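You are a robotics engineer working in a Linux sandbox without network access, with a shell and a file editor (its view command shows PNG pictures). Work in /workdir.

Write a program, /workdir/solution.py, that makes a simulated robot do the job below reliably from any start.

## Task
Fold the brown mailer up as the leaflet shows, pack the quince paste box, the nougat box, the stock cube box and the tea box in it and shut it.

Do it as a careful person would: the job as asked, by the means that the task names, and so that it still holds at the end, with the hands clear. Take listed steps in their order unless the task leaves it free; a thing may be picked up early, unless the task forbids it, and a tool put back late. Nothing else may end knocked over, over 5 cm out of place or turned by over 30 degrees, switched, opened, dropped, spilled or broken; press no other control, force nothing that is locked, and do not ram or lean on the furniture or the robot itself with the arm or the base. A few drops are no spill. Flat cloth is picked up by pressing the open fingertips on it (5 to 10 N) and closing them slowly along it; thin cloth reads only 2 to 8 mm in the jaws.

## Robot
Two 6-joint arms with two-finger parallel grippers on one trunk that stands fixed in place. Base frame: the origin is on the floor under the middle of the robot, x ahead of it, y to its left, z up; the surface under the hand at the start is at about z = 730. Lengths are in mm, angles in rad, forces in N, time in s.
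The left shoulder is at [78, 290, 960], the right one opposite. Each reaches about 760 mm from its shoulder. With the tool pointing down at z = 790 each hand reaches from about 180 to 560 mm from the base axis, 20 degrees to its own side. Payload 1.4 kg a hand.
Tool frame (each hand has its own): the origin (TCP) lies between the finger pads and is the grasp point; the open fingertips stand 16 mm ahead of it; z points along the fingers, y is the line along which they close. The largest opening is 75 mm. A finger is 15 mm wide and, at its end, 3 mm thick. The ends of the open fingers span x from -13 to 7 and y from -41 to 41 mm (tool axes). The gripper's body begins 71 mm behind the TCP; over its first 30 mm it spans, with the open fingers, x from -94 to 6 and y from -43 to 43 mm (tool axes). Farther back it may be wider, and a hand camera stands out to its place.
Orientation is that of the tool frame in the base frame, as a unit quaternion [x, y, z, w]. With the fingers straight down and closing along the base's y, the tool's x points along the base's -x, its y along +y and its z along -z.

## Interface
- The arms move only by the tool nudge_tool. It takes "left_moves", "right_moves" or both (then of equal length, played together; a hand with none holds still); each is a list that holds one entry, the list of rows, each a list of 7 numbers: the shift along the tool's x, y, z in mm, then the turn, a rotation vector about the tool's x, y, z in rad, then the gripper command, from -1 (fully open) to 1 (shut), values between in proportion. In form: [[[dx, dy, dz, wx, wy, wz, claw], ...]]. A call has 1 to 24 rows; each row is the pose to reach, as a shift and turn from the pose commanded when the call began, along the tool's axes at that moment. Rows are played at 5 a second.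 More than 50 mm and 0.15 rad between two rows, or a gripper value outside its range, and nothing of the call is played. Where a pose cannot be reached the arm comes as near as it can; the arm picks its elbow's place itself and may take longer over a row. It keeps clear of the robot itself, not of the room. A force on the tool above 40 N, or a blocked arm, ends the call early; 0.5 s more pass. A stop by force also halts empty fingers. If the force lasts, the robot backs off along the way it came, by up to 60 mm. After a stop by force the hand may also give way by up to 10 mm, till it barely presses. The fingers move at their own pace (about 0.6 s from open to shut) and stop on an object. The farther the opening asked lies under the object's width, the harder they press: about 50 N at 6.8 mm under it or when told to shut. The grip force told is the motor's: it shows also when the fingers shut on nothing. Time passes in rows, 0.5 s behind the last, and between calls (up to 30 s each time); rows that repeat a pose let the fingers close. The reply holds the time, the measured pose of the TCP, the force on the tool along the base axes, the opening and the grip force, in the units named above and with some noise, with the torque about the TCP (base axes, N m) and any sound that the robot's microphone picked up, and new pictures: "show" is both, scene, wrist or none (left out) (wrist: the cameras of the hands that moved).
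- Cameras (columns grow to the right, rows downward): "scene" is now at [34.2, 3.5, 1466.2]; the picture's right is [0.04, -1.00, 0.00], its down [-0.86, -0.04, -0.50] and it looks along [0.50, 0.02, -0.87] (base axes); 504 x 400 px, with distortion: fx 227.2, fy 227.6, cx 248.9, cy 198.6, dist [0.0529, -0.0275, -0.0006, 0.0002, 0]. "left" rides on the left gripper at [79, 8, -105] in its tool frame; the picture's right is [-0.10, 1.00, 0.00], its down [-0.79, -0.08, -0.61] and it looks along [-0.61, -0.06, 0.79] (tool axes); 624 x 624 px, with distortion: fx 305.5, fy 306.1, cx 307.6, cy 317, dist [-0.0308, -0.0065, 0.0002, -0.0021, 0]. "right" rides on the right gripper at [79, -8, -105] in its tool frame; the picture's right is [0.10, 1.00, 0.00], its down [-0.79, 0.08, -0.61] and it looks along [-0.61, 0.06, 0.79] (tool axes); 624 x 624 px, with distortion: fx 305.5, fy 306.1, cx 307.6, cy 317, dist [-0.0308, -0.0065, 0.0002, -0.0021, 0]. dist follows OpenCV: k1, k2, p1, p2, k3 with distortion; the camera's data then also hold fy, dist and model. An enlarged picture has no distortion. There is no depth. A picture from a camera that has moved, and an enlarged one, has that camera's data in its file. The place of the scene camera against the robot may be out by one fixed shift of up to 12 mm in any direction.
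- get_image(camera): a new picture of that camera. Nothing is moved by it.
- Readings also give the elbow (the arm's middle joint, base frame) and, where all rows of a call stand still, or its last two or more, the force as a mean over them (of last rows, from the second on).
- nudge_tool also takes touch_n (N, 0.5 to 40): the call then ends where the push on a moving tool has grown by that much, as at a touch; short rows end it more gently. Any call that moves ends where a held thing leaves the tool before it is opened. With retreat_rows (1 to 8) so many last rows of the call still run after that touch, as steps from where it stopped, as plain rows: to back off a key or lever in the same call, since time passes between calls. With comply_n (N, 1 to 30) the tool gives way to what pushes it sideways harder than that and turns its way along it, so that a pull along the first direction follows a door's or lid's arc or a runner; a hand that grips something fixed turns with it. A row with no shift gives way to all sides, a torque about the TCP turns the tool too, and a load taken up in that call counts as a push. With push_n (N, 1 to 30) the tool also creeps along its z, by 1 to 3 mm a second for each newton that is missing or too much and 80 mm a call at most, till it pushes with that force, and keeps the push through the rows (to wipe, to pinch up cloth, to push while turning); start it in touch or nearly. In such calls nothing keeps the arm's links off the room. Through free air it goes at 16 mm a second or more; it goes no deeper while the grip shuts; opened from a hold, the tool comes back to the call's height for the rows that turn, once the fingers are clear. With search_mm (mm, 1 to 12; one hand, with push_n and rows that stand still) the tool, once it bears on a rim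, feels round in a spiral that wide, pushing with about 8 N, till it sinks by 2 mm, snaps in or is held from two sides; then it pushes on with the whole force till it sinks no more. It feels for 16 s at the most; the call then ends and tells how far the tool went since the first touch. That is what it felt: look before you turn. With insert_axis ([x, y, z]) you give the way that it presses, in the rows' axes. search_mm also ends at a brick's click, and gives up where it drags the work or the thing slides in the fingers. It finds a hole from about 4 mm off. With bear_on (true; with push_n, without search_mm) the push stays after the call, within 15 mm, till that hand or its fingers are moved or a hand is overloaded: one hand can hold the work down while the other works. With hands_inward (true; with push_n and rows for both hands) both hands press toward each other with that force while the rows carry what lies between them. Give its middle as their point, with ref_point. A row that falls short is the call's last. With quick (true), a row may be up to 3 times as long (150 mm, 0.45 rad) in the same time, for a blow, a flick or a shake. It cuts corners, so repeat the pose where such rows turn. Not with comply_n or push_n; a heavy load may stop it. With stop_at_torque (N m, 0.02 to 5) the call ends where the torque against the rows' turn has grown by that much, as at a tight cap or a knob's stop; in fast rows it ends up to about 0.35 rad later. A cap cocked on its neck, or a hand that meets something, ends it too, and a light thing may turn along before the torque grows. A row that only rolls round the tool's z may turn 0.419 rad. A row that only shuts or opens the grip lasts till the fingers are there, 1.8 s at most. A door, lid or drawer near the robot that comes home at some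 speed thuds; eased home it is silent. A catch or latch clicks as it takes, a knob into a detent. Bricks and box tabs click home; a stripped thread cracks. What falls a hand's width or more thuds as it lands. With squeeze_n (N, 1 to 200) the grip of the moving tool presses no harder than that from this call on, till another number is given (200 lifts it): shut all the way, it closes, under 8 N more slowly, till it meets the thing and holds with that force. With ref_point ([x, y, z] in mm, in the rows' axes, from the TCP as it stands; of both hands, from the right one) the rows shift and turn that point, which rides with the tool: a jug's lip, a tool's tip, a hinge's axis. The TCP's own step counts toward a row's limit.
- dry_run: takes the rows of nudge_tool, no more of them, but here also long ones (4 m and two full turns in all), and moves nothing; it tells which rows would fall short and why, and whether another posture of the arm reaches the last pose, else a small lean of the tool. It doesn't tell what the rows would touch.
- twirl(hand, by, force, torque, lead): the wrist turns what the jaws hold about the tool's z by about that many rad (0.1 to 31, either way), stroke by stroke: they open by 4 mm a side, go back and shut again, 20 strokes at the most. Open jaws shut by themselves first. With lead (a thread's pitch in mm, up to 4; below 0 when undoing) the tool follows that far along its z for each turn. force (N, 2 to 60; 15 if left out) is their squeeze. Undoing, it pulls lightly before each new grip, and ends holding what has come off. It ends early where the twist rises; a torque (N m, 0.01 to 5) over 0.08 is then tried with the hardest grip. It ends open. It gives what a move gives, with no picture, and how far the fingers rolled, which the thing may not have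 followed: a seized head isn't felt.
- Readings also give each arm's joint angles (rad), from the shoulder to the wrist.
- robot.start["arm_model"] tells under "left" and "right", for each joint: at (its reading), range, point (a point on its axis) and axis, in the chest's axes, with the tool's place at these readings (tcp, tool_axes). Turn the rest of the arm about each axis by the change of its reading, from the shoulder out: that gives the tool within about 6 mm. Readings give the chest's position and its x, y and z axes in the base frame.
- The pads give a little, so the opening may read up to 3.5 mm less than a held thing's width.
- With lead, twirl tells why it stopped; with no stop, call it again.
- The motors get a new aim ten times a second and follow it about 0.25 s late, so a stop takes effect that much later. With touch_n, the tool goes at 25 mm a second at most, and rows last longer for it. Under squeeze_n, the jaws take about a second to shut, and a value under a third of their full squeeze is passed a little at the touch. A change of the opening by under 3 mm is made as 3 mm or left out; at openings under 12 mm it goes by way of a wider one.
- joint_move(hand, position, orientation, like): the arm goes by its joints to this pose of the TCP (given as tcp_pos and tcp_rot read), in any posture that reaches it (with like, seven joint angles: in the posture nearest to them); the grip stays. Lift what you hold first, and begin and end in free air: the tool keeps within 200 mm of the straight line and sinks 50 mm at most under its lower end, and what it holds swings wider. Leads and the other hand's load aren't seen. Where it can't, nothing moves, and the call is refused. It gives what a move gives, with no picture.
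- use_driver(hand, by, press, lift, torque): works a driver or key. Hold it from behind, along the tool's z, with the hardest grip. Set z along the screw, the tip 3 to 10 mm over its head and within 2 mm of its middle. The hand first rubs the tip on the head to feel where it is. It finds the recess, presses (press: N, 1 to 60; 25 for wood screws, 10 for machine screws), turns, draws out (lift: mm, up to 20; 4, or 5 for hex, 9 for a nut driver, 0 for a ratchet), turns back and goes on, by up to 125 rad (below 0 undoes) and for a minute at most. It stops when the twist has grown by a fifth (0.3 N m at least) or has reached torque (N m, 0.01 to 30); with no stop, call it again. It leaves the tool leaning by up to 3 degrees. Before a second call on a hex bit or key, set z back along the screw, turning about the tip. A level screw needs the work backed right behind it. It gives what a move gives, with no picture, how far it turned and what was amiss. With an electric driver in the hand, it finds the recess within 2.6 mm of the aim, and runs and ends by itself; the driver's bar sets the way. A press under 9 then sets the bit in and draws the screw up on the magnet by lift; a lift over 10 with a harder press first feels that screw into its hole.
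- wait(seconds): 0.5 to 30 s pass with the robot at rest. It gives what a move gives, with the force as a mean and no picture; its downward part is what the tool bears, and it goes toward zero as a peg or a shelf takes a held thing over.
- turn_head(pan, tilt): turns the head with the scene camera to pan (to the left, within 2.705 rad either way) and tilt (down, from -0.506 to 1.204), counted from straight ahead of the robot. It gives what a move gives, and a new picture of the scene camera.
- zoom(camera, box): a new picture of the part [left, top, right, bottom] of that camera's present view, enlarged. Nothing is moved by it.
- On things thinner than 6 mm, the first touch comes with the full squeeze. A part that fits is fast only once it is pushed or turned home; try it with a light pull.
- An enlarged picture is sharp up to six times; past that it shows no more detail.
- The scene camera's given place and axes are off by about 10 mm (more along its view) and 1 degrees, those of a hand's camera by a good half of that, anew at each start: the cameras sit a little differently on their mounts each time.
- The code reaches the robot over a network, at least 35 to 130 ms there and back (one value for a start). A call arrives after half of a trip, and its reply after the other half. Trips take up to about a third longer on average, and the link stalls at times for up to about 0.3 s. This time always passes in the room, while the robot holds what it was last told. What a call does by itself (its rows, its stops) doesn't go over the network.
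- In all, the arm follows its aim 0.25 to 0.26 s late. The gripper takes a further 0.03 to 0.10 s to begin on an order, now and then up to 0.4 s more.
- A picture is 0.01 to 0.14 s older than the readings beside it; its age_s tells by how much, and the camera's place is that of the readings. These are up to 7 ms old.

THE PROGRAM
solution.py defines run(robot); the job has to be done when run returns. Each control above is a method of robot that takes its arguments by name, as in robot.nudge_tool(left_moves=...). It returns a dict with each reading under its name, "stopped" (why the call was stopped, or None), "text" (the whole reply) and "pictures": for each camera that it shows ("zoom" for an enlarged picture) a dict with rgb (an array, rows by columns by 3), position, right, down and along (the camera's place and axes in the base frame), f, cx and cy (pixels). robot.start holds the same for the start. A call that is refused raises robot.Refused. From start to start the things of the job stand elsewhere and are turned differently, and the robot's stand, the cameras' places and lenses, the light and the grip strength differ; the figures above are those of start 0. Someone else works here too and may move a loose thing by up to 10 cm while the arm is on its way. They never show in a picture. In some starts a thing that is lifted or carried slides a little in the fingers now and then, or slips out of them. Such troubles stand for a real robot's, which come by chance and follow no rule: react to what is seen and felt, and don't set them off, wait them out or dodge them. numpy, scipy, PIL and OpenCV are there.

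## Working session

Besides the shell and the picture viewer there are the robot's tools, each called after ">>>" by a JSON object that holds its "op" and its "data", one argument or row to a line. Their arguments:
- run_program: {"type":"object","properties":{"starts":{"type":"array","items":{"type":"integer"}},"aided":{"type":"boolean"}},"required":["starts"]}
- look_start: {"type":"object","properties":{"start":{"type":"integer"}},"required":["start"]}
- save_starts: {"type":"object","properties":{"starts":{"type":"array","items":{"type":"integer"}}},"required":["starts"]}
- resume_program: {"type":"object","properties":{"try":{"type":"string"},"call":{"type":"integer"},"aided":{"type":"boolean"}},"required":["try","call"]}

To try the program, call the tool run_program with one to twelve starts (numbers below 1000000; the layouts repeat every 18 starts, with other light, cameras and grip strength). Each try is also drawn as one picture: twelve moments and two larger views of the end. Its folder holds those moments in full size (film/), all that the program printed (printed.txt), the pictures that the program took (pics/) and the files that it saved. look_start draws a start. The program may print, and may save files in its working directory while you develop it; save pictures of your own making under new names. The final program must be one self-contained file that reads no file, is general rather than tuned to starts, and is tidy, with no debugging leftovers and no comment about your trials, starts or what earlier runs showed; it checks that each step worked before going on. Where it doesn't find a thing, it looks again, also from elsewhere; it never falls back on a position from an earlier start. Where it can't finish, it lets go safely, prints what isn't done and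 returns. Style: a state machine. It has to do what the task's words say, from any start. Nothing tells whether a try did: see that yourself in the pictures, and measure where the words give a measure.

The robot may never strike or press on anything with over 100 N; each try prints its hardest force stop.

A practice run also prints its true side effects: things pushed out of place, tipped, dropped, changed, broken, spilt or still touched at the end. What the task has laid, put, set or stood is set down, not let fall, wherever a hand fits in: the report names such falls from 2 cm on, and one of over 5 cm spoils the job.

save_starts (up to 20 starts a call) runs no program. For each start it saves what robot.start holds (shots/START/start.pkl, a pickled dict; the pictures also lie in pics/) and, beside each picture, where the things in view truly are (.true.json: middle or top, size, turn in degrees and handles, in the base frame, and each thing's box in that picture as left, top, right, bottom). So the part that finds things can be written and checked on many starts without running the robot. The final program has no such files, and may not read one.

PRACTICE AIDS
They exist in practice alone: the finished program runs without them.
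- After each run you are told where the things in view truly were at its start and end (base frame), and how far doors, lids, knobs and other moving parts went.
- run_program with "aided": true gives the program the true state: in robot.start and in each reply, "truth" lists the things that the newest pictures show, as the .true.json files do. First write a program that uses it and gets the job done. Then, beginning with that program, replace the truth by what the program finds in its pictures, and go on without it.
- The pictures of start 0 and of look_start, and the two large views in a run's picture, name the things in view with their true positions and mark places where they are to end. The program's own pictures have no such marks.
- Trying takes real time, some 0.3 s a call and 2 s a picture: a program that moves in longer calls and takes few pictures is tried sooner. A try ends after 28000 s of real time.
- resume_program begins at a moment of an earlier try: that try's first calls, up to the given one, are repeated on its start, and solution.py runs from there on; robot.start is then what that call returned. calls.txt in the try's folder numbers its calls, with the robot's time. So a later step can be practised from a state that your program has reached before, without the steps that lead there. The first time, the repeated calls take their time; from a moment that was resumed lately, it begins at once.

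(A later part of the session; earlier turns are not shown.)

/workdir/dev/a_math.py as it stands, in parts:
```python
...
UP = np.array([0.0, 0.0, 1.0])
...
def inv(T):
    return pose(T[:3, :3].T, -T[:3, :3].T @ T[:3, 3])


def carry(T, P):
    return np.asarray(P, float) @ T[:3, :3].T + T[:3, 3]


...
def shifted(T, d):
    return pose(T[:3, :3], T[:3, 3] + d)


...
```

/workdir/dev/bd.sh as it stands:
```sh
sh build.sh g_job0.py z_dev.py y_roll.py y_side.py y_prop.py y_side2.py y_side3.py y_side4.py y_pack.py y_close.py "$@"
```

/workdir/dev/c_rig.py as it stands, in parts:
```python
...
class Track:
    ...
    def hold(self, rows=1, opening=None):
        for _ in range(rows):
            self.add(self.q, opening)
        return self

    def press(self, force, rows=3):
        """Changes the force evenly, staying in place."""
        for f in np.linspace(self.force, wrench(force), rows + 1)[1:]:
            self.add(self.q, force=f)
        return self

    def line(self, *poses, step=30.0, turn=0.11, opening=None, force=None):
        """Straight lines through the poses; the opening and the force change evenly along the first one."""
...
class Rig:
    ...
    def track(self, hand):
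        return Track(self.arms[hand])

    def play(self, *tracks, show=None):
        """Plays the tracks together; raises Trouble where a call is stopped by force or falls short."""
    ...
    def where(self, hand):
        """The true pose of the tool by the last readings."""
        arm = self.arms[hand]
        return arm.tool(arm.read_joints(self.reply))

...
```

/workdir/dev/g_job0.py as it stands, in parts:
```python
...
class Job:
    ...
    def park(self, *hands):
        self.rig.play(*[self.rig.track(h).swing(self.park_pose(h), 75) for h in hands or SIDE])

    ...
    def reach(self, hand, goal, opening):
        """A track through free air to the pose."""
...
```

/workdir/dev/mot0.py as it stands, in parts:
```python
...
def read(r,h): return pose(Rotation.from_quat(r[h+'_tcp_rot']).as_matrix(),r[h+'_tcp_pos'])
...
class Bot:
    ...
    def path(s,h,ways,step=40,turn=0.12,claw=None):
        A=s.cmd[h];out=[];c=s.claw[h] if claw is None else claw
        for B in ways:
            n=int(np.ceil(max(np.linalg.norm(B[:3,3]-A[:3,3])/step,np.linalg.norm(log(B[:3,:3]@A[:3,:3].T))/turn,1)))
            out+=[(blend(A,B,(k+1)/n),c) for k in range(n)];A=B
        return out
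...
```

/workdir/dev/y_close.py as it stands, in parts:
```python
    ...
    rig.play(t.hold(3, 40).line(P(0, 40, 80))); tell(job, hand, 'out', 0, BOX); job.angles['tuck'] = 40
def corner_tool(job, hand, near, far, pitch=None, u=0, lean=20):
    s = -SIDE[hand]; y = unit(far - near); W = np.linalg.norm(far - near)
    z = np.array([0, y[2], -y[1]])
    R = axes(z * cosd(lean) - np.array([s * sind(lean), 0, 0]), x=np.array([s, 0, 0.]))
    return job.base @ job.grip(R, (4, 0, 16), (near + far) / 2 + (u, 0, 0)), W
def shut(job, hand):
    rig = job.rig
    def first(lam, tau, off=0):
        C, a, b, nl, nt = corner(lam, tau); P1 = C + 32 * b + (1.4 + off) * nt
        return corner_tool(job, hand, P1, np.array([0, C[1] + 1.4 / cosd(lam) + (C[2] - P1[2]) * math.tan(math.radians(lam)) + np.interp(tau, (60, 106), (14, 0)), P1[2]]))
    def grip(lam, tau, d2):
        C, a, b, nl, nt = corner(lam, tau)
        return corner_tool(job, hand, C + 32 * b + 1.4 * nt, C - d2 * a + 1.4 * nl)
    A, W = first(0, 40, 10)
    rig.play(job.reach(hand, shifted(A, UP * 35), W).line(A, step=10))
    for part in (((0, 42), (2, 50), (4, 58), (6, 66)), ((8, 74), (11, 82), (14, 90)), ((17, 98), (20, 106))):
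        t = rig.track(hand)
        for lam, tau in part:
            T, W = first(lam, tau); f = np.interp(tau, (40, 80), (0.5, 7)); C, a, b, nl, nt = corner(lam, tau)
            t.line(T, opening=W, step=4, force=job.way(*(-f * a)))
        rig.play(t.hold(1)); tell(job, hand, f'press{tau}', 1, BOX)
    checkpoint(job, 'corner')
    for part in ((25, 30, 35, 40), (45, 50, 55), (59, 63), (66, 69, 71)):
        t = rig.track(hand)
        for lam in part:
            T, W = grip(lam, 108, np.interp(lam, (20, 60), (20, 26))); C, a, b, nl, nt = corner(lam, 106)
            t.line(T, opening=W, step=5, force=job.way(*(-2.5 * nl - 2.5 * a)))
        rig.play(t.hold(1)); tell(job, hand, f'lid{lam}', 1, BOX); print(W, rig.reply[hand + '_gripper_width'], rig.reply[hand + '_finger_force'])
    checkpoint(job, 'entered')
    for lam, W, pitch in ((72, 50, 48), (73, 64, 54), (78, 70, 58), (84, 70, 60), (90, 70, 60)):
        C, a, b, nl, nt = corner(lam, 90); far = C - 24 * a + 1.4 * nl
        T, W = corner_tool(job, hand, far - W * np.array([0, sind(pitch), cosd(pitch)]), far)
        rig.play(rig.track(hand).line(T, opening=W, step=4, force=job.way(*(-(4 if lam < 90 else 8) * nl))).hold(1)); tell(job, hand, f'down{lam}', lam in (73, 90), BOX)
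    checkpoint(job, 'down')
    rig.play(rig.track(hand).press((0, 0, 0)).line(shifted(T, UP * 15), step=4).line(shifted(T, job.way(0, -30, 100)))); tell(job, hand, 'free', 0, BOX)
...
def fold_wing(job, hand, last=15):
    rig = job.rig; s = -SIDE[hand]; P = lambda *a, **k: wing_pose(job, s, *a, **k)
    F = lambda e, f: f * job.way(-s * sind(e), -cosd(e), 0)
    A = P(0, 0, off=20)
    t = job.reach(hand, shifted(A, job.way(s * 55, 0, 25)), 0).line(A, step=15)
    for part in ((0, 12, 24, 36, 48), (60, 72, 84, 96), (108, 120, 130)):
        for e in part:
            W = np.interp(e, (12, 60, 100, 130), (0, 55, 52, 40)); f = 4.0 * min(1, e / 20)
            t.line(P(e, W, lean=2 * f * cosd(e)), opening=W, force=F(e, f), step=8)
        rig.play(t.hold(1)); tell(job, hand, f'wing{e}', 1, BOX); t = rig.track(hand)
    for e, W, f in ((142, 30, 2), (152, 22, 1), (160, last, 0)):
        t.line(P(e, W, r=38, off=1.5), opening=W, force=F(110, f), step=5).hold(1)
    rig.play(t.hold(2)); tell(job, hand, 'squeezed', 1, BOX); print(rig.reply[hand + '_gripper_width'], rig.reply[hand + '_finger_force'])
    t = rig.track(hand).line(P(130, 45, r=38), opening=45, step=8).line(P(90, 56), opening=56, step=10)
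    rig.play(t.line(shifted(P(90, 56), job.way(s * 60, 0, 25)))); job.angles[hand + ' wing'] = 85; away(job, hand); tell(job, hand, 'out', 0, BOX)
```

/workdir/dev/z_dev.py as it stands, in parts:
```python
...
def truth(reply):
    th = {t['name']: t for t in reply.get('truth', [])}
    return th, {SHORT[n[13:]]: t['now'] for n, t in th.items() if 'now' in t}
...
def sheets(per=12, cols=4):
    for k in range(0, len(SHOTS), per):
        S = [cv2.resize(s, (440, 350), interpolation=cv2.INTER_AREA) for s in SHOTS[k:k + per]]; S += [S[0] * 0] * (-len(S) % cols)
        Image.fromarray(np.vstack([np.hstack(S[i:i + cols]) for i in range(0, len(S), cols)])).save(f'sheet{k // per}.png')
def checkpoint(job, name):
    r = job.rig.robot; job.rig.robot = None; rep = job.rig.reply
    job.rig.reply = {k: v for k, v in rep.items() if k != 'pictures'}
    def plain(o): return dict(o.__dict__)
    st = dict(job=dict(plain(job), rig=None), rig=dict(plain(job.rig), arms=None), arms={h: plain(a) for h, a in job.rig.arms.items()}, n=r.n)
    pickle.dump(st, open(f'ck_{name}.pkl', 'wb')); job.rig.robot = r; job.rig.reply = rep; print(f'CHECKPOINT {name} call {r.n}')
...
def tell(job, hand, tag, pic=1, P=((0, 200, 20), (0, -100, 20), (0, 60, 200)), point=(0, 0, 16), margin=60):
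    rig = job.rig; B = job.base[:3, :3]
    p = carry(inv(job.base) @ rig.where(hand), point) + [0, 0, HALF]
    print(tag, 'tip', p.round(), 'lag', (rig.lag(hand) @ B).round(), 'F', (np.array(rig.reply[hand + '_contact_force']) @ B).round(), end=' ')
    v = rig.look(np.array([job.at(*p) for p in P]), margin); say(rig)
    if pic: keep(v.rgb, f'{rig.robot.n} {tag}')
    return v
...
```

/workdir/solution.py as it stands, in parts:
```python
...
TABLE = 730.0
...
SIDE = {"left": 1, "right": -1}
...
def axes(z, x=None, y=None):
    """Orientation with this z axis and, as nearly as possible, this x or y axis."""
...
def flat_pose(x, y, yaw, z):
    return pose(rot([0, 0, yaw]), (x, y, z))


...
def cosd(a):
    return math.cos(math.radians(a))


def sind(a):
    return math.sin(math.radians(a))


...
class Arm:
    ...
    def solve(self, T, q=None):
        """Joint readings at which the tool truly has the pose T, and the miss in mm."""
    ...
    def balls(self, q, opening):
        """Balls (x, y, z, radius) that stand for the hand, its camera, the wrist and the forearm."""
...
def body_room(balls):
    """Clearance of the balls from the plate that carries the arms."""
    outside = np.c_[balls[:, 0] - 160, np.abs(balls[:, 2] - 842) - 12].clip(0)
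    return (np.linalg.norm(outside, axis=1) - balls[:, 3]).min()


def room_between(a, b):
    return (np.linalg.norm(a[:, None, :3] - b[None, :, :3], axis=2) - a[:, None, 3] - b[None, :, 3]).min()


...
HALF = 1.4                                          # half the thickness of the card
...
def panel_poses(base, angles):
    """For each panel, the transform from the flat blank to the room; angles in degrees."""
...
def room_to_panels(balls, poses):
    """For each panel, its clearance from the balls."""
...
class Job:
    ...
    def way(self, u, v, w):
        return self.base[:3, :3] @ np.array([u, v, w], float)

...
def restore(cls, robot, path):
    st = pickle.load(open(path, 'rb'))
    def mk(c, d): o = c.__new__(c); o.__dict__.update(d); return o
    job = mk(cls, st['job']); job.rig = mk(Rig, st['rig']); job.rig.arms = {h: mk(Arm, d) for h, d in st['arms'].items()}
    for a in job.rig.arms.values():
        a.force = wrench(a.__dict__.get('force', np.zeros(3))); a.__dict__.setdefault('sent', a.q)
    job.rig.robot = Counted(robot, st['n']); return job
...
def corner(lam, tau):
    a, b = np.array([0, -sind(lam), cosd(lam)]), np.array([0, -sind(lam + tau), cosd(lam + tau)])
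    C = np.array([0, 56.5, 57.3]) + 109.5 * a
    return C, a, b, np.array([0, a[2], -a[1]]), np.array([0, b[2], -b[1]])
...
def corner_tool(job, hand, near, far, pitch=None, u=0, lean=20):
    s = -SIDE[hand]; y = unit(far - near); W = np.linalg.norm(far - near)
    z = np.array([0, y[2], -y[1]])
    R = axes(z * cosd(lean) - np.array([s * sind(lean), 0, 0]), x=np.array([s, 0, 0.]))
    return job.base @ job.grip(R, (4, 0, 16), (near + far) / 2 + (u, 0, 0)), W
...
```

View /workdir/runs/063_start11/sheet0.png

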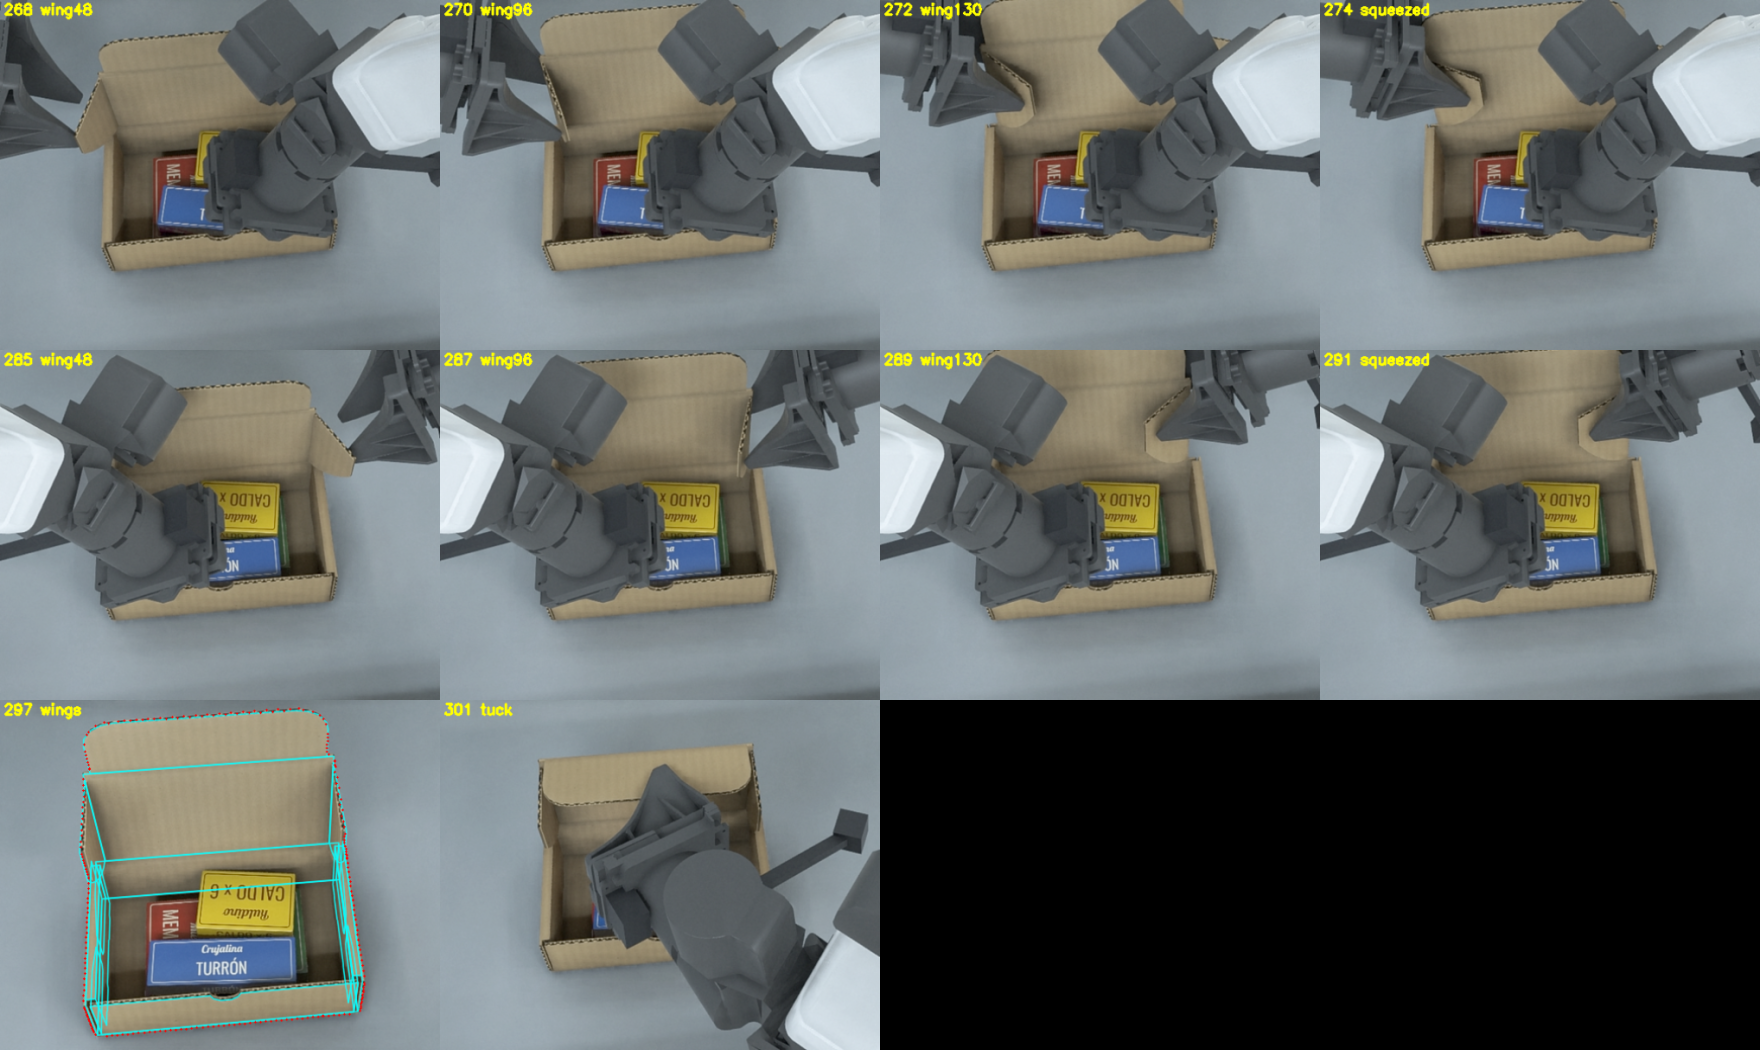

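```bash
cd /workdir/dev; cat > r11.py <<'EOF'
import sys; sys.path.insert(0,'/workdir')
from solution import *
class R: start={}; Refused=Exception
job = restore(Job, R, '/workdir/runs/063_start11/ck_tuck.pkl'); rig = job.rig
hand='right'; arm = rig.arms[hand]
def first(lam, tau, off=0, lean=20):
    C, a, b, nl, nt = corner(lam, tau); P1 = C + 36 * b + (1.4 + off) * nt
    return corner_tool(job, hand, P1, np.array([0, C[1] + 1.4 / cosd(lam) + (C[2] - P1[2]) * math.tan(math.radians(lam)) + np.interp(tau, (60, 106), (14, 0)), P1[2]]), lean=lean)
def grip(lam, tau, d2, lean):
    C, a, b, nl, nt = corner(lam, tau)
    return corner_tool(job, hand, C + 38 * b + 1.4 * nt, C - d2 * a + 1.4 * nl, lean=lean)
for lean in (25,35,45):
  print(lean)
  for tag,(T,W),ang in (('hover',first(0,40,30,lean),(0,40)),('f',first(10,90,0,lean),(10,90)),('g20',grip(20,106,26,lean),(20,106)),('g45',grip(45,106,30,lean),(45,106)),('g70',grip(70,106,30,lean),(70,106)),('g70b',grip(70,106,45,lean),(70,106))):
    q,m = arm.solve(T); b = arm.balls(q, W); A = dict(job.angles, lid=ang[0], tuck=ang[1])
    print('  ', tag, round(W), round(m), np.degrees(q).round(), 'table', round((b[:,2]-b[:,3]).min()-TABLE), 'body', round(body_room(b)), {k: round(r) for k, r in room_to_panels(b[12:], panel_poses(job.base, A)).items() if r < 15})
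EOF
python3 r11.py
```

```text
25
   hover 14 0 [ 34.  55.  27.  82.  71. -50.] table 225 body 273 {}
   f 43 0 [ 37.  39.  69.  56.  71. -47.] table 169 body 246 {}
   g20 42 0 [ 37.  40.  72.  54.  69. -47.] table 145 body 229 {}
   g45 44 0 [ 45.  24. 107.  18.  85. -43.] table 109 body 170 {}
   g70 44 0 [ 56.  25. 132. -24. 107. -46.] table 63 body 99 {}
   g70b 52 0 [ 50.  25. 121.  -4.  94. -44.] table 64 body 132 {}
35
   hover 14 0 [ 31.  43.  52.  64.  62. -51.] table 225 body 289 {}
   f 43 0 [ 33.  33.  80.  44.  63. -48.] table 169 body 245 {}
   g20 42 0 [ 34.  34.  84.  42.  61. -47.] table 146 body 228 {}
   g45 44 0 [ 42.  20. 116.   7.  75. -45.] table 110 body 170 {}
   g70 44 0 [ 52.  24. 140. -37.  96. -50.] table 63 body 96 {}
   g70b 52 0 [ 46.  23. 129. -16.  84. -46.] table 64 body 130 {}
45
   hover 14 0 [ 27.  36.  66.  51.  52. -50.] table 225 body 294 {}
   f 43 0 [ 30.  29.  90.  32.  54. -47.] table 169 body 243 {}
   g20 42 0 [ 30.  30.  94.  30.  52. -46.] table 146 body 226 {}
   g45 44 0 [ 37.  19. 123.  -4.  65. -46.] table 110 body 170 {}
   g70 44 0 [ 47.  25. 145. -50.  83. -53.] table 64 body 83 {}
   g70b 52 0 [ 41.  23. 136. -28.  73. -48.] table 64 body 129 {}
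```

```bash
cd /workdir/dev; python3 - <<'EOF'
s=open('y_close.py').read()
s=s.replace("u=0, lean=20):","u=0, lean=33):").replace("P1 = C + 32 * b + (1.4 + off) * nt","P1 = C + 36 * b + (1.4 + off) * nt").replace("corner_tool(job, hand, C + 32 * b + 1.4 * nt, C - d2","corner_tool(job, hand, C + 36 * b + 1.4 * nt, C - d2")
s=s.replace("shifted(A, UP * 35), W)","shifted(A, UP * 22), W)").replace("(40, 80), (0.5, 7))","(40, 80), (0.5, 6))").replace("f = 4.0 * min(1, e / 20)","f = 3.3 * min(1, e / 20)")
open('y_close.py','w').write(s)
EOF
cat > x35.py <<'EOF'
def run(robot):
    global BOX
    job = restore(Job, robot, '/workdir/runs/063_start11/ck_tuck.pkl'); rig = job.rig
    BOX = ((-120, -60, 0), (120, -60, 0), (120, 60, 0), (-120, 60, 0), (0, 60, 150))
    HIDE.extend(['ear', 'inner', 'outer', 'top'])
    try:
        shut(job, 'right')
        job.angles.update(lid=90, tuck=90); job.park('right'); rig.robot.wait(seconds=5); tell(job, 'right', 'end', 1, BOX)
    finally:
        sheets()
EOF
sh bd.sh x35.py
```

```text
(no output)
```

>>> {"op": "resume_program", "data": {
  "try": "063_start11",
  "call": 303,
  "aided": true
}}

```text
start 11: the program ran to its end; ended at 640 s after 30 calls; force stops 0; side effects: none; picture: runs/064_start11/film.png
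truly, at the start (base frame, mm): brown mailer middle [392.0, 9.0, 731.0], turned -80.0 degrees; quince paste box middle [584.0, 423.0, 739.0], turned 153.0 degrees; brown mailer inside top [396.0, 10.0, 733.0], turned -80.0 degrees; nougat box middle [426.0, -305.0, 739.0], turned -129.0 degrees; stock cube box middle [591.0, 259.0, 739.0], turned -99.0 degrees; tea box middle [580.0, -180.0, 739.0], turned -139.0 degrees; brown mailer left inner wall middle [360.0, 197.0, 731.0], turned to 0.0 degrees (shut 90.0, open 0.0); brown mailer left wall top middle [365.0, 166.0, 731.0], turned to 0.0 degrees (shut 90.0, open 0.0); brown mailer left outer wall middle [370.0, 135.0, 731.0], turned to -0.0 degrees (shut 90.0, open 0.0); brown mailer left front ear middle [289.0, 113.0, 731.0], turned to -0.0 degrees (shut 90.0, open 0.0); brown mailer left back ear middle [454.0, 142.0, 731.0], turned to 0.0 degrees (shut 90.0, open 0.0); brown mailer right front ear middle [330.0, -123.0, 731.0], turned to -0.0 degrees (shut 90.0, open 0.0); brown mailer front wall middle [309.0, -5.0, 731.0], turned to 0.0 degrees (shut 90.0, open 0.0); brown mailer right outer wall middle [414.0, -116.0, 731.0], turned to -0.0 degrees (shut 90.0, open 0.0); brown mailer left lid wing middle [541.0, 145.0, 731.0], turned to 0.0 degrees (shut 90.0, open 0.0); brown mailer right wall top middle [419.0, -147.0, 731.0], turned to 0.0 degrees (shut 90.0, open 0.0)
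truly, at the end (base frame, mm): brown mailer middle [410.0, -7.0, 731.0], turned -80.0 degrees; quince paste box middle [404.0, 28.0, 742.0], turned -171.0 degrees; brown mailer inside top [414.0, -7.0, 733.0], turned -80.0 degrees; nougat box middle [388.0, -8.0, 761.0], turned -85.0 degrees; stock cube box middle [435.0, -22.0, 761.0], turned 92.0 degrees; tea box middle [421.0, -42.0, 742.0], turned -171.0 degrees; brown mailer left lid wing middle [399.0, 80.0, 816.0], turned to 87.3 degrees (shut 90.0, open 0.0); brown mailer right lid wing middle [430.0, -93.0, 816.0], turned to 87.4 degrees (shut 90.0, open 0.0); brown mailer left wall top middle [393.0, 86.0, 789.0], turned to 81.2 degrees (shut 90.0, open 0.0); brown mailer right wall top middle [427.0, -101.0, 789.0], turned to 81.9 degrees (shut 90.0, open 0.0); brown mailer left outer wall middle [393.0, 90.0, 760.0], turned to 89.6 degrees (shut 90.0, open 0.0); brown mailer right outer wall middle [428.0, -104.0, 760.0], turned to 89.6 degrees (shut 90.0, open 0.0); brown mailer left inner wall middle [394.0, 83.0, 762.0], turned to 98.0 degrees (shut 90.0, open 0.0); brown mailer right inner wall middle [427.0, -97.0, 761.0], turned to 97.3 degrees (shut 90.0, open 0.0)
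truly, parts that move: brown mailer left inner wall turns from 90 (shut) to 0 (open) degrees: 0 at the start, 0 to 98.1 on the way, 98 at the end; brown mailer left wall top turns from 90 (shut) to 0 (open) degrees: 0 at the start, 0 to 81.2 on the way, 81.2 at the end; brown mailer left outer wall turns from 90 (shut) to 0 (open) degrees: -0 at the start, -0 to 89.6 on the way, 89.6 at the end; brown mailer left front ear turns from 90 (shut) to 0 (open) degrees: -0 at the start, -0 to -0 on the way, -0 at the end; brown mailer left back ear turns from 90 (shut) to 0 (open) degrees: 0 at the start, 0 to 0 on the way, 0 at the end; brown mailer right front ear turns from 90 (shut) to 0 (open) degrees: -0 at the start, -0 to -0 on the way, -0 at the end; brown mailer front wall turns from 90 (shut) to 0 (open) degrees: 0 at the start, 0 to 91 on the way, 90.5 at the end; brown mailer right outer wall turns from 90 (shut) to 0 (open) degrees: -0 at the start, -0 to 89.6 on the way, 89.6 at the end
press66 tip [  1.  43. 174.] lag [ 4.  8. -8.] F [-1.  3.  3.] [306]  [408.0, 3.0, 731.0] -90.0 0 back=91 front=89 Lwing=87 lid=14 Rwing=87 tuck=42
press90 tip [  3.  17. 153.] lag [ 6.  0. -6.] F [-2.  1.  4.] [308]  [408.0, 3.0, 731.0] -90.0 0 back=91 front=89 Lwing=87 lid=32 Rwing=87 tuck=37
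press106 tip [  3.  13. 136.] lag [ 6.  4. -7.] F [ 1. -0.  2.] [310]  [408.0, 3.0, 731.0] -90.0 0 back=91 front=89 Lwing=87 lid=40 Rwing=88 tuck=37
CHECKPOINT corner call 310
lid40 tip [  4. -21. 113.] lag [ 7. -4. -8.] F [-1.  2.  2.] [312]  [395.0, 1.0, 731.0] -94.0 0 back=91 front=89 Lwing=88 lid=60 Rwing=88 tuck=37
38.41241648770611 39.8 0.0
lid55 tip [  5. -33.  90.] lag [ 8. -4. -9.] F [-1.  0.  2.] [314]  [395.0, 1.0, 731.0] -94.0 0 back=91 front=89 Lwing=89 lid=78 Rwing=89 tuck=37
39.24292475579407 39.8 0.1
lid63 tip [  5. -37.  79.] lag [ 8. -3. -8.] F [-0.  1.  3.] [316]  [395.0, 1.0, 731.0] -94.0 0 back=91 front=89 Lwing=89 lid=86 Rwing=89 tuck=37
39.54434149631129 39.8 0.0
lid71 tip [  2. -32.  80.] lag [5. 4. 5.] F [ 3. -2.  6.] [318]  [395.0, 1.0, 731.0] -94.0 0 back=91 front=90 Lwing=89 lid=86 Rwing=89 tuck=33
39.54434149631129 39.6 0.0
CHECKPOINT entered call 318
down72 tip [ -3. -34.  82.] lag [ 0. 10. 10.] F [2. 2. 4.] [320]  [395.0, 1.0, 731.0] -94.0 0 back=91 front=90 Lwing=89 lid=87 Rwing=89 tuck=31
down73 tip [ -6. -36.  85.] lag [-2. 15. 16.] F [1. 2. 4.] [322]  [387.0, 3.0, 731.0] -96.0 0 back=91 front=90 Lwing=89 lid=87 Rwing=89 tuck=29
down78 tip [ -6. -34.  85.] lag [-3. 23. 23.] F [ 3.  1. 10.] [324]  [387.0, 3.0, 731.0] -96.0 0 back=91 front=90 Lwing=89 lid=87 Rwing=89 tuck=28
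down84 tip [ -6. -33.  83.] lag [-3. 25. 29.] F [ 8. -4. 18.] [326]  [387.0, 3.0, 731.0] -96.0 0 back=91 front=90 Lwing=89 lid=87 Rwing=89 tuck=24
down90 tip [ -4. -36.  77.] lag [-0. 23. 31.] F [10. -6. 26.] [328]  [387.0, 3.0, 731.0] -96.0 0 back=91 front=90 Lwing=89 lid=88 Rwing=89 tuck=16
CHECKPOINT down call 328
free tip [ -1. -90. 141.] lag [ 3.  0. -4.] F [ 1. -0. -2.] [330]  [388.0, 10.0, 731.0] -96.0 0 back=91 front=90 Lwing=88 lid=54 Rwing=88 tuck=30
end tip [ 476. -115.  211.] lag [ 2. -0. -3.] F [-2. -2. -2.] [333]  [410.0, -7.0, 731.0] -80.0 0 Lwing=87 Rwing=87
```

View /workdir/runs/064_start11/sheet0.png

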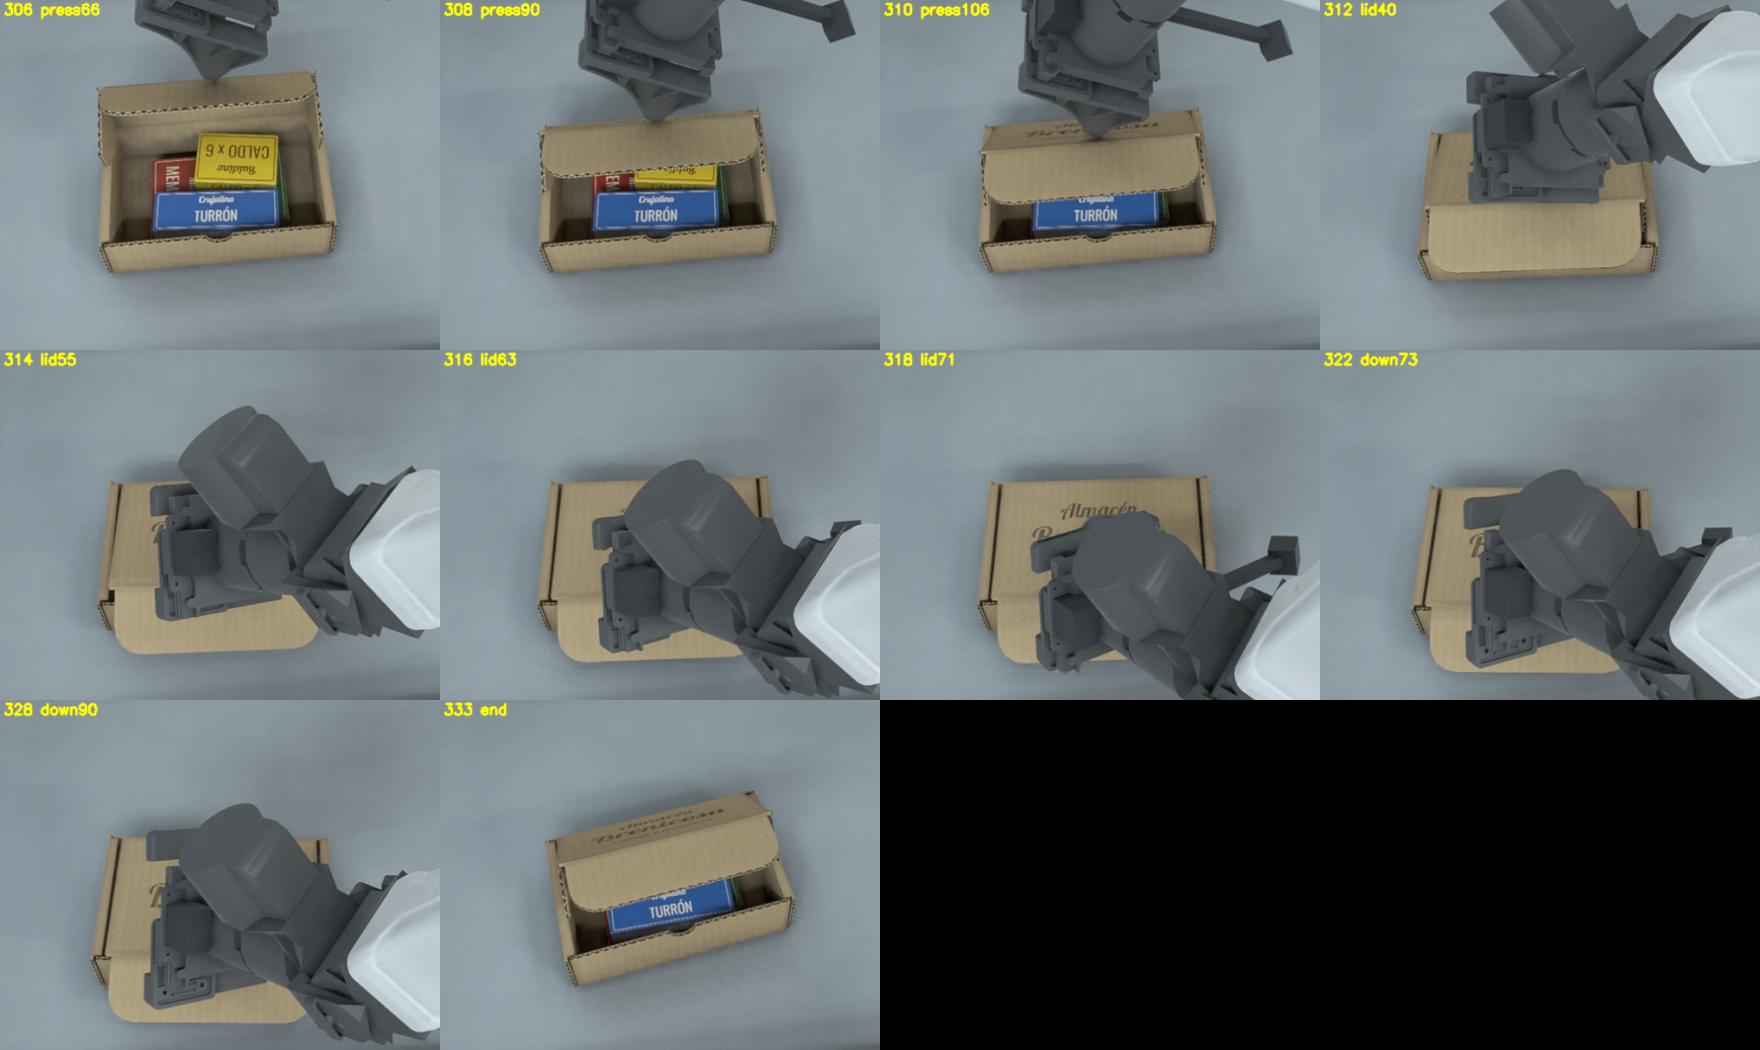

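```bash
cd /workdir/dev; cat >> y_close.py <<'EOF'
def tuck_pinch(job, hand, lam, tau, r=29, u=45, lean=38):
    s = -SIDE[hand]; C, a, b, _, _ = corner(lam, tau)
    R = axes(-b * cosd(lean) - np.array([s * sind(lean), 0, 0]), x=np.array([s, 0, 0.]))
    return job.base @ job.grip(R, (0, 0, 16), C + r * b + (s * (u + (r - 29) * math.tan(math.radians(lean))), 0, 0))
def tuck_load(job, lam, tau, M, N):
    C, a, b, _, _ = corner(lam, tau); F = -N * a
    return np.r_[job.way(*F), job.way(*(np.cross(-29 * b, F) + (M, 0, 0)))]
def corner_grip(job, hand, lam, tau, d2, r=38, off=0, u=15, lean=33, wide=0):
    C, a, b, nl, nt = corner(lam, tau)
    return corner_tool(job, hand, C + r * b + (1.4 + off) * nt, C - d2 * a + off * nt + (1.4 + wide) * nl, u=-SIDE[hand] * u, lean=lean)
EOF
sh bd.sh x35.py; cat > r11.py <<'EOF'
import sys; sys.path.insert(0,'/workdir')
from solution import *
class R: start={}; Refused=Exception
job = restore(Job, R, '/workdir/runs/063_start11/ck_wings.pkl'); rig = job.rig
P, C = rig.arms['right'], rig.arms['left']
for lean in (30,40,50):
  q=None
  for lam,tau in ((0,0),(0,50),(0,108),(10,108)):
    T = tuck_pinch(job,'right',lam,tau,lean=lean); q,m = P.solve(T,q); b = P.balls(q,3); A = dict(job.angles, lid=lam, tuck=tau)
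    print(lean, lam, tau, round(m), np.degrees(q).round(), 'table', round((b[:,2]-b[:,3]).min()-TABLE), 'body', round(body_room(b)), {k: round(r) for k, r in room_to_panels(b, panel_poses(job.base, A)).items() if r < 15 and k!='tuck'})
    if tau>100:
      for d2,cl in ((12,33),(20,33),(20,42)):
        T,W = corner_grip(job,'left',lam,tau,d2,lean=cl); q2,m = C.solve(T); m2 = C.solve(shifted(T,UP*30))[1]
        print('     C', d2, cl, round(W), round(m), round(m2), np.degrees(q2).round(), 'between', round(room_between(b, C.balls(q2,W))), round(room_between(P.balls(q,30), C.balls(q2,W))))
EOF
python3 r11.py
```

```text
30 0 0 0 [ 27.  37.  64.  62.  65. -56.] table 203 body 293 {}
30 0 50 0 [ 41.   7. 132. -17.  95. -61.] table 189 body 195 {}
30 0 108 390 [  47.   63.  172.  -88.  107. -100.] table -35 body -33 {}
     C 12 33 38 0 0 [ 30.  38.  73.  51.  60. -55.] between 185 185
     C 20 33 39 0 0 [ 28.  51.  52.  71.  55. -56.] between 203 203
     C 20 42 39 0 0 [ 25.  45.  65.  59.  47. -56.] between 212 212
30 10 108 511 [ 88.  39. 152.  38. 150.  39.] table 43 body -38 {}
     C 12 33 38 0 0 [ 34.  26.  93.  33.  67. -53.] between 252 252
     C 20 33 39 0 0 [ 31.  36.  78.  50.  60. -54.] between 262 262
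     C 20 42 39 0 0 [ 28.  32.  87.  40.  52. -54.] between 274 274
40 0 0 0 [ 24.  33.  75.  52.  55. -57.] table 203 body 295 {}
40 0 50 0 [ 36.   6. 136. -24.  81. -64.] table 189 body 186 {}
40 0 108 395 [ 41.  64. 172. -88.  91. -98.] table -54 body -30 {}
     C 12 33 38 0 0 [ 30.  38.  73.  51.  60. -55.] between 180 180
     C 20 33 39 0 0 [ 28.  51.  52.  71.  55. -56.] between 197 197
     C 20 42 39 0 0 [ 25.  45.  65.  59.  47. -56.] between 208 208
40 10 108 546 [-103.  117.  171.  -87.   20. -116.] table -95 body -48 {}
     C 12 33 38 0 0 [ 34.  26.  93.  33.  67. -53.] between 343 341
     C 20 33 39 0 0 [ 31.  36.  78.  50.  60. -54.] between 350 346
     C 20 42 39 0 0 [ 28.  32.  87.  40.  52. -54.] between 351 347
50 0 0 0 [ 21.  29.  84.  43.  46. -56.] table 202 body 293 {}
50 0 50 0 [ 30.   7. 139. -31.  67. -66.] table 189 body 177 {}
50 0 108 380 [ 34.  61. 172. -88.  75. -97.] table -51 body -16 {}
     C 12 33 38 0 0 [ 30.  38.  73.  51.  60. -55.] between 186 186
     C 20 33 39 0 0 [ 28.  51.  52.  71.  55. -56.] between 202 202
     C 20 42 39 0 0 [ 25.  45.  65.  59.  47. -56.] between 213 213
50 10 108 577 [-100.  117.  172.  -87.   27. -116.] table -91 body -48 {}
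     C 12 33 38 0 0 [ 34.  26.  93.  33.  67. -53.] between 340 338
     C 20 33 39 0 0 [ 31.  36.  78.  50.  60. -54.] between 345 340
     C 20 42 39 0 0 [ 28.  32.  87.  40.  52. -54.] between 346 341
```

```bash
cd /workdir/dev; cat > r11.py <<'EOF'
import sys; sys.path.insert(0,'/workdir')
from solution import *
class R: start={}; Refused=Exception
job = restore(Job, R, '/workdir/runs/063_start11/ck_wings.pkl'); rig = job.rig
P, C = rig.arms['right'], rig.arms['left']
print(np.degrees(P.low).round(), np.degrees(P.high).round())
for x,y,psi in ((410,0,0),(450,0,0),(450,50,0),(430,40,15),(430,40,30),(450,60,30),(410,60,45)):
 job.base = flat_pose(x,y,math.radians(psi-90),TABLE+HALF)
 for lean,u in ((27,10),(45,30),(60,55)):
  q=None; last=None
  for tau in range(0,126,5):
    T = tuck_pinch(job,'right',4,tau,lean=lean,u=u); q,m = P.solve(T,q); b = P.balls(q,3)
    if m>1 or body_room(b)<25: break
    last=(tau,np.degrees(q).round(), round(body_room(b)))
  print(x,y,psi,lean,last)
EOF
python3 r11.py
```

```text
[-148.  -88.    2.  -88.    2. -118.] [173. 118. 175.  88. 178. 118.]
410 0 0 27 (80, array([ 54.,  36., 144., -85., 118., -81.]), 42)
410 0 0 45 (75, array([ 41.,  28., 153., -85.,  86., -80.]), 61)
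410 0 0 60 (70, array([ 25.,  24., 155., -81.,  56., -79.]), 82)
450 0 0 27 (80, array([ 49.,  38., 137., -81., 113., -82.]), 64)
450 0 0 45 (75, array([ 36.,  31., 146., -80.,  81., -80.]), 84)
450 0 0 60 (75, array([ 22.,  32., 147., -84.,  53., -82.]), 95)
450 50 0 27 (85, array([ 54.,  46., 127., -84., 118., -86.]), 53)
450 50 0 45 (80, array([ 43.,  39., 138., -84.,  89., -83.]), 73)
450 50 0 60 (75, array([ 31.,  34., 141., -81.,  62., -80.]), 99)
430 40 15 27 None
430 40 15 45 (80, array([ 35.,  38., 141., -86.,  67., -84.]), 82)
430 40 15 60 (80, array([ 23.,  39., 138., -84.,  39., -85.]), 113)
430 40 30 27 None
430 40 30 45 None
430 40 30 60 None
450 60 30 27 None
450 60 30 45 None
450 60 30 60 None
410 60 45 27 None
410 60 45 45 None
410 60 45 60 None
```

```bash
cd /workdir/dev; cat >> y_close.py <<'EOF'
def fold_tuck(job, hand, top=88):
    rig = job.rig; P = lambda tau, r=29: tuck_pinch(job, hand, -tau / 22, tau, r=r, u=5, lean=27)
    load = lambda tau, M, N: tuck_load(job, 0, tau, M, N)
    rig.play(job.reach(hand, P(0, 75), 40).line(P(0), step=12).hold(1).hold(4, 0)); print('tuck', rig.reply[hand + '_gripper_width'])
    t = rig.track(hand).press(load(0, 0, 4), 2)
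    for tau in np.arange(8, top + 1, 8): t.line(P(tau), force=load(tau, min(220, tau * 20), 4) + np.r_[job.way(0, min(2.2, tau / 10), 0), 0, 0, 0])
    rig.play(t.hold(1)); tell(job, hand, 'tuck', 0, BOX)
    t = rig.track(hand)
    for tau in (76, 65, 54, 44): t.line(P(tau), force=load(tau, (tau - 44) * 5, (tau - 44) / 11))
    rig.play(t.hold(3, 40).line(P(44, 75))); tell(job, hand, 'out', 0, BOX); job.angles['tuck'] = 44
def contact(job, hand):
    _, ang = truth(job.rig.robot.last); T = inv(job.base) @ job.rig.where(hand); W = job.rig.reply[hand + '_gripper_width']
    C, a, b, nl, nt = corner(ang.get('lid', 0) + ang.get('back', 90) - 90, ang.get('tuck', 0))
    near, far = sorted((carry(T, (5, k * W / 2, 16)) - C for k in (1, -1)), key=lambda p: p[1])
    print('    near r %.1f off %.1f   far d %.1f off %.1f' % (near @ b, near @ nt, -far @ a, far @ nl), 'W', W, job.rig.reply[hand + '_finger_force'])
def shut(job, hand, r=43, peak=86, goal=109):
    rig = job.rig; rest = 0.57 * peak - 6; s = -SIDE[hand]
    def pressed(tau, off=0):
        Fn = 220 / r * np.clip((tau - rest) / (peak - rest), 0, 1); Ml = min(225, Fn * (r + 109.5 * cosd(tau))); lam = max(Ml / 20, (tau - 40) / 6)
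        C, a, b, nl, nt = corner(lam, tau); P1 = C + r * b + (1.4 + off) * nt
        f = (Fn * (r + 109.5 * cosd(tau)) - Ml) / (109.5 * sind(tau))
        return corner_tool(job, hand, P1, P1 + (0, 50, 0))[0], job.way(*(-Fn * nt - f * b))
    A = pressed(rest, 8)[0]
    rig.play(job.reach(hand, shifted(A, UP * 20), 50).line(A, step=10))
    for part in ((44, 50, 56, 62), (68, 74, 80, 86), (92, 98, 104, goal)):
        t = rig.track(hand)
        for tau in part:
            T, F = pressed(tau); t.line(T, step=4, force=F)
        rig.play(t.hold(1)); tell(job, hand, f'press{tau}', 1, BOX); contact(job, hand)
    checkpoint(job, 'corner')
    for part in ((12, 16, 20), (25, 30, 35, 40), (45, 50, 55), (59, 62), (65, 68)):
        t = rig.track(hand)
        for lam in part:
            d2 = min(34, -r * cosd(lam + goal) / cosd(lam)); T, W = corner_grip(job, hand, lam, goal, d2, r, u=0)
            d = 56.5 - carry(inv(job.base) @ T, (4, 0, 16))[1]; F = min(6, 236 / d)
            t.line(T, opening=W, step=5, force=np.r_[0, 0, -F, job.way(236 - F * d, 0, 0)])
        rig.play(t.hold(1)); tell(job, hand, f'lid{lam}', 1, BOX); contact(job, hand)
    checkpoint(job, 'entered')
    for lam, pitch, F in ((69, 55, 3), (71, 75, 5), (75, 95, 7), (82, 100, 8), (90, 100, 10)):
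        C, a, b, nl, nt = corner(lam, 90); far = C - 34 * a + 1.4 * nl
        T, W = corner_tool(job, hand, far - W * np.array([0, sind(pitch), cosd(pitch)]), far)
        rig.play(rig.track(hand).line(T, opening=W, step=4, force=(0, 0, -F)).hold(1)); tell(job, hand, f'down{lam}', lam in (75, 90), BOX)
    checkpoint(job, 'down')
    rig.play(rig.track(hand).press((0, 0, 0)).line(shifted(T, UP * 15), step=4).line(shifted(T, job.way(0, 0, 110)))); tell(job, hand, 'free', 0, BOX)
EOF
cat > x35.py <<'EOF'
def run(robot):
    global BOX
    job = restore(Job, robot, '/workdir/runs/063_start11/ck_wings.pkl'); rig = job.rig
    BOX = ((-120, -60, 0), (120, -60, 0), (120, 60, 0), (-120, 60, 0), (0, 60, 150))
    HIDE.extend(['ear', 'inner', 'outer', 'top'])
    try:
        fold_tuck(job, 'right'); checkpoint(job, 'tuck')
        shut(job, 'right')
        job.angles.update(lid=90, tuck=90); job.park('right'); rig.robot.wait(seconds=5); tell(job, 'right', 'end', 1, BOX)
    finally:
        sheets()
EOF
sh bd.sh x35.py
```

```text
(no output)
```

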